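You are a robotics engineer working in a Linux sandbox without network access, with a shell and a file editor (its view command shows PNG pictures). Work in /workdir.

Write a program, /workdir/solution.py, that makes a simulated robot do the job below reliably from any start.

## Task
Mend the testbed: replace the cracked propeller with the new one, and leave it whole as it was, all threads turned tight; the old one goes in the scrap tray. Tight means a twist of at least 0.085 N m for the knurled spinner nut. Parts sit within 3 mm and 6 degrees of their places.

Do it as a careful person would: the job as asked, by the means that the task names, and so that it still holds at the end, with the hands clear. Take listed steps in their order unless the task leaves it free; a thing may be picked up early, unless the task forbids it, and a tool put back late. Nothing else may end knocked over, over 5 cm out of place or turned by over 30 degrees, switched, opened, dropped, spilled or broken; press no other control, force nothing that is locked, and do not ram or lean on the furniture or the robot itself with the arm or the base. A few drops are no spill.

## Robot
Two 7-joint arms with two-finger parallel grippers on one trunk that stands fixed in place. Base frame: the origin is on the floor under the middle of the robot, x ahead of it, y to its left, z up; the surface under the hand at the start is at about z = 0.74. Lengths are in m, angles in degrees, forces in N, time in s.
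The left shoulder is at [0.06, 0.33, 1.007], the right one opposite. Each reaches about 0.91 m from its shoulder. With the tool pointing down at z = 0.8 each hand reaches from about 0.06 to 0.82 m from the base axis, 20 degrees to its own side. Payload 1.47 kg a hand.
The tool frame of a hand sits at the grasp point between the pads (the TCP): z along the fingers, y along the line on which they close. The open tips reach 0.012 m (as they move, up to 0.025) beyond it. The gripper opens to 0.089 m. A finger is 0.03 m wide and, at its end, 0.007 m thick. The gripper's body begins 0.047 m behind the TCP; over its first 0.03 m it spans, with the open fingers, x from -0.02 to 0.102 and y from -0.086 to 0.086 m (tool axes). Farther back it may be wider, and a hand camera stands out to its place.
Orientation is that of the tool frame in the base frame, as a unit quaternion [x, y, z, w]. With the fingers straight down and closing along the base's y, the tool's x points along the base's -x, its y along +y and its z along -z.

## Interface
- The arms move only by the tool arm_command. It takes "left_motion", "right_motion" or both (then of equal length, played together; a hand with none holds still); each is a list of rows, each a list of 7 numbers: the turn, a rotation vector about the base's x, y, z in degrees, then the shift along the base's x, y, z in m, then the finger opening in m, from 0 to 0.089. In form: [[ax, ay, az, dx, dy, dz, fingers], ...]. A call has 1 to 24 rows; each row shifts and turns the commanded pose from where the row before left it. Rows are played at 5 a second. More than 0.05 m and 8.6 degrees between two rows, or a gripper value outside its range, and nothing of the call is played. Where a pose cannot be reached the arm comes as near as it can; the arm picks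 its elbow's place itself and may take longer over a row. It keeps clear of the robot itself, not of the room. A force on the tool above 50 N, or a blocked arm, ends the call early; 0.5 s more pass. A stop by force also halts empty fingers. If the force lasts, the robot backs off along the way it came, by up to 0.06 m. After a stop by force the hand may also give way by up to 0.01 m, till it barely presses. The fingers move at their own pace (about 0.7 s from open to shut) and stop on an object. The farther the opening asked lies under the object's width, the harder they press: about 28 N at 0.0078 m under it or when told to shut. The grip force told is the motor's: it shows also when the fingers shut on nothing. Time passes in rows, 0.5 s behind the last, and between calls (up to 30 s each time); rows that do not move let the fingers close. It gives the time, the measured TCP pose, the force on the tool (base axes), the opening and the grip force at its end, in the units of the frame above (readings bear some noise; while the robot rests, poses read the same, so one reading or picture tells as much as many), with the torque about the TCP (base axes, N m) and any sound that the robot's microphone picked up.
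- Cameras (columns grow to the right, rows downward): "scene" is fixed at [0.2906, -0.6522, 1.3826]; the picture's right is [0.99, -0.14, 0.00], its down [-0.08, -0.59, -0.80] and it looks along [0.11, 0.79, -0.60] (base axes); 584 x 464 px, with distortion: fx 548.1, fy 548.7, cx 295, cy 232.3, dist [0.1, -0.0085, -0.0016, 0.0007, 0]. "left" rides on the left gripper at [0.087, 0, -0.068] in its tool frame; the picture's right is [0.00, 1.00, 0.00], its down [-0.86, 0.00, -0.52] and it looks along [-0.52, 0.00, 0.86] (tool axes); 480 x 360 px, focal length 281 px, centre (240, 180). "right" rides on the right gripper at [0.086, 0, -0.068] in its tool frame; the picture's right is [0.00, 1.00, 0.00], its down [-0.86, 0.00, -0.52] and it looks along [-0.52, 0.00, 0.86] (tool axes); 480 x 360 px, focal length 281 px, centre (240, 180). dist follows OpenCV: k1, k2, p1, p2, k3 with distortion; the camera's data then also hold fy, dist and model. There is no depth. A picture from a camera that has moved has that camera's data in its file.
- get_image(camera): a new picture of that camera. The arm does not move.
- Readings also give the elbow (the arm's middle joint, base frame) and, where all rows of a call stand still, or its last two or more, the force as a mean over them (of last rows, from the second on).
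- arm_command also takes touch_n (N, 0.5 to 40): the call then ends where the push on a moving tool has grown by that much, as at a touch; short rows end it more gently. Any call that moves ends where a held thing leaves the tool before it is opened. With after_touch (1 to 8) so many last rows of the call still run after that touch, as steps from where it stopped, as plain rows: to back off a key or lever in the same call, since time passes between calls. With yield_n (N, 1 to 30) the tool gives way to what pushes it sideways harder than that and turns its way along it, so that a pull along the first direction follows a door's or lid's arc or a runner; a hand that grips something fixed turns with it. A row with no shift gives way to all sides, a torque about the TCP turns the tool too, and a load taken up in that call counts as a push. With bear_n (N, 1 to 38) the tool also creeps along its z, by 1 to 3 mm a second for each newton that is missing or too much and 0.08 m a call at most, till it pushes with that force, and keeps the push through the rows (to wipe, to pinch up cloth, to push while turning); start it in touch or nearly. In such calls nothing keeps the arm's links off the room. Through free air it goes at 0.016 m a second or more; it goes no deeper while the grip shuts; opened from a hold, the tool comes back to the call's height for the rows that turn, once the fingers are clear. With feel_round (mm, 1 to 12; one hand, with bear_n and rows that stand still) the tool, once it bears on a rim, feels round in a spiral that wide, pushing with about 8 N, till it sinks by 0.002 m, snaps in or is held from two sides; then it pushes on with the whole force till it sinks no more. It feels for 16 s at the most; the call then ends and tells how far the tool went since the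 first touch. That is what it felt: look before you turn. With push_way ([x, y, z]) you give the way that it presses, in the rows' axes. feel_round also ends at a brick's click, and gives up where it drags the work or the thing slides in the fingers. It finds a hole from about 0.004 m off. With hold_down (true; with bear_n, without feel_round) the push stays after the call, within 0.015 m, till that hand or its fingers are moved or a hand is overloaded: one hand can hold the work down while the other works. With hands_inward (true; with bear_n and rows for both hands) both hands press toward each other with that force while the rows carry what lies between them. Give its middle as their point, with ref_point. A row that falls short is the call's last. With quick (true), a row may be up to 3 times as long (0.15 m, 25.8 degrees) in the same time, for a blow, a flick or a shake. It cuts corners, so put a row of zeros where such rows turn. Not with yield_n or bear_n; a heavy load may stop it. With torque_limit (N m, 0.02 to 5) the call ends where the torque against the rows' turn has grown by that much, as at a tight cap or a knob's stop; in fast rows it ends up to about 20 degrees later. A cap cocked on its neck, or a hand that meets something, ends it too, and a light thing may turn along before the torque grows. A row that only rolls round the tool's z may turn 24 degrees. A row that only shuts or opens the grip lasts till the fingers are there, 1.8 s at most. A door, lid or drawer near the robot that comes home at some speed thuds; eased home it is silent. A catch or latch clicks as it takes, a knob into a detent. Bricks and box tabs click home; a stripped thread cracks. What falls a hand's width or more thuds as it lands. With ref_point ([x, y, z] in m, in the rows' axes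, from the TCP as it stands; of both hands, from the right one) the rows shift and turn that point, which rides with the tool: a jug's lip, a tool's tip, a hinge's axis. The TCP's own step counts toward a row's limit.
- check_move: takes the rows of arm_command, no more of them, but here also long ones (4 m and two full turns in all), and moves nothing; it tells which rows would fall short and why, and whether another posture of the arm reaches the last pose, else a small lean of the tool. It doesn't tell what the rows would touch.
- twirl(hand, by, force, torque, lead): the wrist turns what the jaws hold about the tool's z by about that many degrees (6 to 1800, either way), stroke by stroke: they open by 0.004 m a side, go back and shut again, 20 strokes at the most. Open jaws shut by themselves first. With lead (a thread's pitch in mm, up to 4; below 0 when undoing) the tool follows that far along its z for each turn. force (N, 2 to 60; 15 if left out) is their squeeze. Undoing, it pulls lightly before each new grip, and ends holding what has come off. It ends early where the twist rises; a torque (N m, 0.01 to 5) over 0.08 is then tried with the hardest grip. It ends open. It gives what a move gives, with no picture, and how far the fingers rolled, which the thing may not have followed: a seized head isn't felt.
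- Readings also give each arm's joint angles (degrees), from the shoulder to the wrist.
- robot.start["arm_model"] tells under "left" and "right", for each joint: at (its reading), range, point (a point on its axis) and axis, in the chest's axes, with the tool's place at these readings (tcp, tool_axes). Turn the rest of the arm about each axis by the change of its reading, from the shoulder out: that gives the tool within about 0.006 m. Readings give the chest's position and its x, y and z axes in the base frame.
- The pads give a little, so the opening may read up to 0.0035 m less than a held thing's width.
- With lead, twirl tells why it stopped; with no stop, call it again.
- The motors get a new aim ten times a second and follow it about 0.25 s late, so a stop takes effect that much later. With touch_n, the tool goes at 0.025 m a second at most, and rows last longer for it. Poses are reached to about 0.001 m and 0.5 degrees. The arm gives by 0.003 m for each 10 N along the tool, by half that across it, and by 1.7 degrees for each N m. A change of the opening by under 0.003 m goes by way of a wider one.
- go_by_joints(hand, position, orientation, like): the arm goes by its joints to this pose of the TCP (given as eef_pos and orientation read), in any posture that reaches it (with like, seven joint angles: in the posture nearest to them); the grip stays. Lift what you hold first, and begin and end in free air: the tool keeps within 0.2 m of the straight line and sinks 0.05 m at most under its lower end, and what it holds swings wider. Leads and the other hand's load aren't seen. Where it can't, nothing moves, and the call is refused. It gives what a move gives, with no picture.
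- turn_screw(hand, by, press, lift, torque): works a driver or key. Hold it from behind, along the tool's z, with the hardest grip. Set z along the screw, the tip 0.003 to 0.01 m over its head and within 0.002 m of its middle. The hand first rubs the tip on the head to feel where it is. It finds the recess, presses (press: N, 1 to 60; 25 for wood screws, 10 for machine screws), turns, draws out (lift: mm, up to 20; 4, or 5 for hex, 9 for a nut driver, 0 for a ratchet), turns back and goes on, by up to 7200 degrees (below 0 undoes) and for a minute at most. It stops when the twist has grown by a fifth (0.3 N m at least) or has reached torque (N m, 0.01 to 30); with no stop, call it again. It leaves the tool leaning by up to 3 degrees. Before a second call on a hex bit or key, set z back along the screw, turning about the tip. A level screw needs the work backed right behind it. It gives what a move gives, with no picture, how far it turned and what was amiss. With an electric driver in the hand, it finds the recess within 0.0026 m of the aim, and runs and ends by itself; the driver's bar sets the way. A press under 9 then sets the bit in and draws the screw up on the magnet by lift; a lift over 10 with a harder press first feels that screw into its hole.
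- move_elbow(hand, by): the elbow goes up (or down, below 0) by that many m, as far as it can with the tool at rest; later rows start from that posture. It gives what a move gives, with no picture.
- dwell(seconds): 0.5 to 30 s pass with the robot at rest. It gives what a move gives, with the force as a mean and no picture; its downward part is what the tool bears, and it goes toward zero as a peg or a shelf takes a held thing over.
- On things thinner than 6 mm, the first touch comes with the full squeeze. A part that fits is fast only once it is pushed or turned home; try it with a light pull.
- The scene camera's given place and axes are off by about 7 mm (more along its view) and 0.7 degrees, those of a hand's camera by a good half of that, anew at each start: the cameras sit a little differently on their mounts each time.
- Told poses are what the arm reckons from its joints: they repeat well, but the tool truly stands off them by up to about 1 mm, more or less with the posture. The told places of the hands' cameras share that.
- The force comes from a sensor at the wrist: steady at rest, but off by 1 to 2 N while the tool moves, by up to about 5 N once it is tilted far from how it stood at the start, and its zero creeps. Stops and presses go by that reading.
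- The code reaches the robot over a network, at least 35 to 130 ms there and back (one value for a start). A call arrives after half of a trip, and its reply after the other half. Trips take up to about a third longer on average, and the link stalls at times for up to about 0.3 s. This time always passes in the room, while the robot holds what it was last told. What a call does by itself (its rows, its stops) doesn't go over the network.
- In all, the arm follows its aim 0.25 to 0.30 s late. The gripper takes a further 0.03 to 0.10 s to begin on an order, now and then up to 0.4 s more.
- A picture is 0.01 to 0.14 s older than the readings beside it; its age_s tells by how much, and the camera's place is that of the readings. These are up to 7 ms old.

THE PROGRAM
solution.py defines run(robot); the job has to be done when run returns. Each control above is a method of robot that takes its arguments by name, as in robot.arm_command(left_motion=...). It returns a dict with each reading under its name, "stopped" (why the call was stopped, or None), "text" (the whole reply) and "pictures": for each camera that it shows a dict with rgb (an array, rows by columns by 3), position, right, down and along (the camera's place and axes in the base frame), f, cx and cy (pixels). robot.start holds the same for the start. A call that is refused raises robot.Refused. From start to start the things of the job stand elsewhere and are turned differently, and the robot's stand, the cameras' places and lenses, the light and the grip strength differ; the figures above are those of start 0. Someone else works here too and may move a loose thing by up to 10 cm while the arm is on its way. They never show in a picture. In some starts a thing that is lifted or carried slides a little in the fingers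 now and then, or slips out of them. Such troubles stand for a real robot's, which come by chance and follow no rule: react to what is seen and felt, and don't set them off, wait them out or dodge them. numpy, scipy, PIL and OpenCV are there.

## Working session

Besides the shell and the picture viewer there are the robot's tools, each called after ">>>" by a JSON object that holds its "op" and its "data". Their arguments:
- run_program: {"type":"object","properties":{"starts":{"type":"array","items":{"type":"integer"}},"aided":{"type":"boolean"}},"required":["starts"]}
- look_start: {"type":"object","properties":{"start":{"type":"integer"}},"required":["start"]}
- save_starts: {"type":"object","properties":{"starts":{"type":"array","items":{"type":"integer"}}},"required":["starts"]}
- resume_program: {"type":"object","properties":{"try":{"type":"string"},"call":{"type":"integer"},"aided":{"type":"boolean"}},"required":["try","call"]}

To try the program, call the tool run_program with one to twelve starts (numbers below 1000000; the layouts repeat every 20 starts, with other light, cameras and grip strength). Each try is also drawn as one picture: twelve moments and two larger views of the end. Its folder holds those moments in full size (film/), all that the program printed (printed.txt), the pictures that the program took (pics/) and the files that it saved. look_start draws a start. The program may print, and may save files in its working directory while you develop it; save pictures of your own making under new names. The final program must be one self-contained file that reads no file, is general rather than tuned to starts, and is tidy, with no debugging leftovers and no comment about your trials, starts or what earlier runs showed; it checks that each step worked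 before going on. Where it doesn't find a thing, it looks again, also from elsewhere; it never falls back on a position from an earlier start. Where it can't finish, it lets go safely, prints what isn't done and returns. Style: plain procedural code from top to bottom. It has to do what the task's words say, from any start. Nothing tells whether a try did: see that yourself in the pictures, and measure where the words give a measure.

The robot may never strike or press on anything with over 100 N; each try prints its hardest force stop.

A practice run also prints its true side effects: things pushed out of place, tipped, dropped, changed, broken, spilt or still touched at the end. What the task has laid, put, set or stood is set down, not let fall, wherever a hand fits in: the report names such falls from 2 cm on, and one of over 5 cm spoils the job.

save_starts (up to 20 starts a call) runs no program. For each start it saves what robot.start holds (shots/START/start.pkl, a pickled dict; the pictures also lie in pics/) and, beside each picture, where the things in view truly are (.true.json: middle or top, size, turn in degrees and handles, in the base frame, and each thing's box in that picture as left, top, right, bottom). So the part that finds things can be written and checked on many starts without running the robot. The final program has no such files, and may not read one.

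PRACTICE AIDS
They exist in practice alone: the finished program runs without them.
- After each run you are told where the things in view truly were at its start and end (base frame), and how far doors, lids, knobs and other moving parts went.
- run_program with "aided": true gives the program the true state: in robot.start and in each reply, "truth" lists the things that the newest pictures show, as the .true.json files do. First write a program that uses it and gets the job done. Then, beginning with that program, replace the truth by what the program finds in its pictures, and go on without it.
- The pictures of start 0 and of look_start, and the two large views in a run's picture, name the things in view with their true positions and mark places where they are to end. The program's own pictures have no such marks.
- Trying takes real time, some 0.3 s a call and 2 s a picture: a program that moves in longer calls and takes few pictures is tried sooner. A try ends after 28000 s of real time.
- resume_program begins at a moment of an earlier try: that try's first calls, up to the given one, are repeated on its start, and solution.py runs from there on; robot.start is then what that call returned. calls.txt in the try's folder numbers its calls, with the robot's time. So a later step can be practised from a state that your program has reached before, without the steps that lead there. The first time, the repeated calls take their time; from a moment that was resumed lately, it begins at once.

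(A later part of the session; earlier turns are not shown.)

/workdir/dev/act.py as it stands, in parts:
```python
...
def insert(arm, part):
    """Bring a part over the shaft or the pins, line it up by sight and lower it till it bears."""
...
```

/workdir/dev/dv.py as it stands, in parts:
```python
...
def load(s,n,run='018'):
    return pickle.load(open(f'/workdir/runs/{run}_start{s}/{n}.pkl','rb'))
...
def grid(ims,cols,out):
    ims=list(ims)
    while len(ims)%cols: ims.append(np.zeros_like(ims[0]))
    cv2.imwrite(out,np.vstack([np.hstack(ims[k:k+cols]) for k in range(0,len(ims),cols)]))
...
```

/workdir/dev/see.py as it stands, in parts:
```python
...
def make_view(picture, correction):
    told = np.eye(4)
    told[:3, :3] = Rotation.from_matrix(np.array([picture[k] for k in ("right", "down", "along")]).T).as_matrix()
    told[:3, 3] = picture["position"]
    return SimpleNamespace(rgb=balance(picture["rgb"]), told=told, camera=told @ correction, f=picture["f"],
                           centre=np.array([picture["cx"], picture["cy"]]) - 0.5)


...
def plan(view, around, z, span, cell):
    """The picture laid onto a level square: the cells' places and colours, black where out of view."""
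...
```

```bash
cd /workdir
cat dev/act.py | sed -n 1,140p; wc -l dev/act.py dev/see.py
```

```text
from see import *
# ---------------------------------------------------------------- moving
# An arm keeps its commanded pose (aim), the part that it holds and that part's pose in the tool's
# frame (hold). Both arms share the scene: the testbed's pose and where each part was last seen.

CRUISE, CARRY = 0.92, 0.843


def make_arm(robot, scene, name, side, yaw):
    arm = SimpleNamespace(robot=robot, scene=scene, name=name, side=side, yaw=yaw, reading=robot.start,
                          opening=WIDEST, held=None, hold=None, mark=None, mount=None, correction=np.eye(4))
    arm.aim = measured(arm)
    return arm


def measured(arm):
    pose = frame(*arm.reading[arm.name + "_eef_pos"])
    pose[:3, :3] = Rotation.from_quat(arm.reading[arm.name + "_orientation"]).as_matrix()
    return pose


def call(arm, control, **arguments):
    """Use one of the robot's controls; why it stopped early, if it did."""
    arm.reading = getattr(arm.robot, control)(**arguments)
    return arm.reading["stopped"] or ""


def play(arm, shift, turn, count, **options):
    """Spread a shift and a turn over so many rows."""
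    row = [float(value) for value in (*np.divide(turn, count), *np.divide(shift, count), arm.opening)]
    for done in range(0, count, 24):
        stop = call(arm, "arm_command", **{arm.name + "_motion": [row] * min(24, count - done)}, **options)
        if stop:
            return stop
    return ""


def grip(arm, opening):
    arm.opening = opening
    play(arm, np.zeros(3), np.zeros(3), 1)


def gripping(arm, part):
    return abs(arm.reading[arm.name + "_grip_width"] - part.width) < 0.003


def unwind(arm, goal):
    """Roll the long way round where the short way would run the wrist into its stop."""
    roll = difference(arm.aim, goal)[1][2]
    wrist = arm.reading[arm.name + "_joint angles"][6] + arm.side * roll + 30
    if abs(roll) > 20 and abs(wrist) > 180:
        roll -= arm.side * 360 * np.sign(wrist)
        if play(arm, np.zeros(3), [0, 0, roll], int(abs(roll) / 20) + 1):
            raise Mishap("the wrist was stopped")
        arm.aim = arm.aim @ frame(yaw=-roll)


def move(arm, goal, pace=0.04, touch=None):
    """Go straight to a pose; with touch (N), stop at a contact and tell whether there was one."""
    unwind(arm, goal)
    shift, turn = difference(arm.aim, goal)
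    count = int(max(norm(shift) / pace, norm(turn) / 8)) + 1
    stop = play(arm, shift, turn, count, **({"touch_n": touch} if touch else {}))
    left, skew = difference(measured(arm), goal)
    if arm.held and not gripping(arm, arm.held):
        raise Mishap(f"the {arm.held.name} has slipped out")
    if touch and "as much as was asked" in stop:
        arm.aim = frame(*-shift * (left @ shift) / max(shift @ shift, 1e-9)) @ goal
        return True
    if stop or norm(left) > 0.004 or norm(skew) > 2.5:
        raise Mishap(f"the {arm.name} hand did not get there: {stop or 'out of reach'}")
    arm.aim = goal
    return False


def ease(arm, goal, touch=8):
    """Go slowly along a way that ought to be free."""
    if move(arm, goal, pace=0.005, touch=touch):
        raise Mishap(f"the {arm.name} hand met something on its way")


def rise(arm):
    """Go up till the fingers, or what they hold, are clear of the work."""
    height = CARRY + arm.held.grip if arm.held else CRUISE
    if arm.aim[2, 3] < height - 0.002:
        move(arm, at_height(arm.aim, height), pace=0.015)


def travel(arm, goal):
    """Rise if the way is long, go across, and come down with care."""
    shift, turn = difference(arm.aim, goal)
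    if norm(shift[:2]) > 0.01 or norm(turn) > 10:
        rise(arm)
    move(arm, at_height(goal, max(goal[2, 3], min(arm.aim[2, 3], CRUISE + 0.02))))
    if arm.aim[2, 3] > goal[2, 3] + 1e-6:
        ease(arm, goal)


def withdraw(arm):
    travel(arm, frame(0.33, arm.side * 0.37, 1.05) @ DOWN)


# ---------------------------------------------------------------- looking

def look(arm):
    """A picture of the hand's camera at rest."""
    call(arm, "dwell", seconds=0.5)
    view = make_view(arm.robot.get_image(camera=arm.name)["pictures"][arm.name], arm.correction)
    if arm.mount is None:
        view.tool = measured(arm)
    else:
        view.tool = view.told @ inv(arm.mount)
        arm.aim = mean_pose([arm.aim, view.tool])
    return view


def find_testbed(arm):
    """The testbed's rough pose, from where the hand stands or else from along the table."""
    for station in (arm.aim, frame(0.35, 0.2, 1.1) @ DOWN, frame(0.35, 0.0, 1.1) @ DOWN):
        move(arm, station)
        view = look(arm)
        guesses = spot(view, PLATE, station, TABLE, 0.4)
        if guesses:
            pose, share = fit(view, PLATE.shapes, guesses, [0.01, 0.01, 0.01, 0, 0, 5], (12, 8, 4, 2))
            if share > 0.4:
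                return frame(*pose[:2, 3], TABLE, wrap(heading(pose), 90))
    raise Mishap("the testbed was not found")


def calibrate(arm):
    """Find how the hand's camera truly sits, from the open fingers and the testbed's plate."""
    arm.opening, bed, views = WIDEST, arm.scene.bed, []
    for back, z in ((0.04, 1.0), (0.03, 0.97), (0.025, 0.94)):
        travel(arm, at_height(bed, z) @ frame(yaw=wrap(arm.yaw, 360)) @ frame(x=-back) @ DOWN)
        views.append(look(arm))
    mount = mean_pose([inv(view.tool) @ view.told for view in views])

    def fingers(start):
        return [(view, FINGERS, lambda step: inv(mount @ start @ nudge(step))) for view in views]

  520 dev/act.py
  279 dev/see.py
  799 total
```

```bash
cd /workdir/dev; cat > /tmp/plan.py <<'E'
import sys; sys.path.insert(0,'/workdir/dev')
from tw import *
def L(run,n):
    d=pickle.load(open(f'/workdir/runs/{run}/{n}.pkl','rb')); v=make_view(d['pic'],d['correction']); v.tool=d['tool']; v.d=d; return v
ims=[]
for run,n in [('019_start0','v193'),('019_start2','v123'),('019_start17','v104')]:
    v=L(run,n); row=[]
    for z in (0.75,0.765):
        places,rgb=plan(v,v.d['bed'],z,0.1,0.0004)
        im=np.clip(rgb[...,::-1]**.7*220,0,255).astype(np.uint8).copy()
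        for k in range(0,500,50):
            cv2.line(im,(k,0),(k,499),(0,255,255) if k==250 else (90,140,140),1); cv2.line(im,(0,k),(499,k),(0,255,255) if k==250 else (90,140,140),1)
        ims.append(im)
grid([ims[i] for i in (0,2,4,1,3,5)],3,'/tmp/m1.png')
E
python3 /tmp/plan.py
```

```text
(no output)
```

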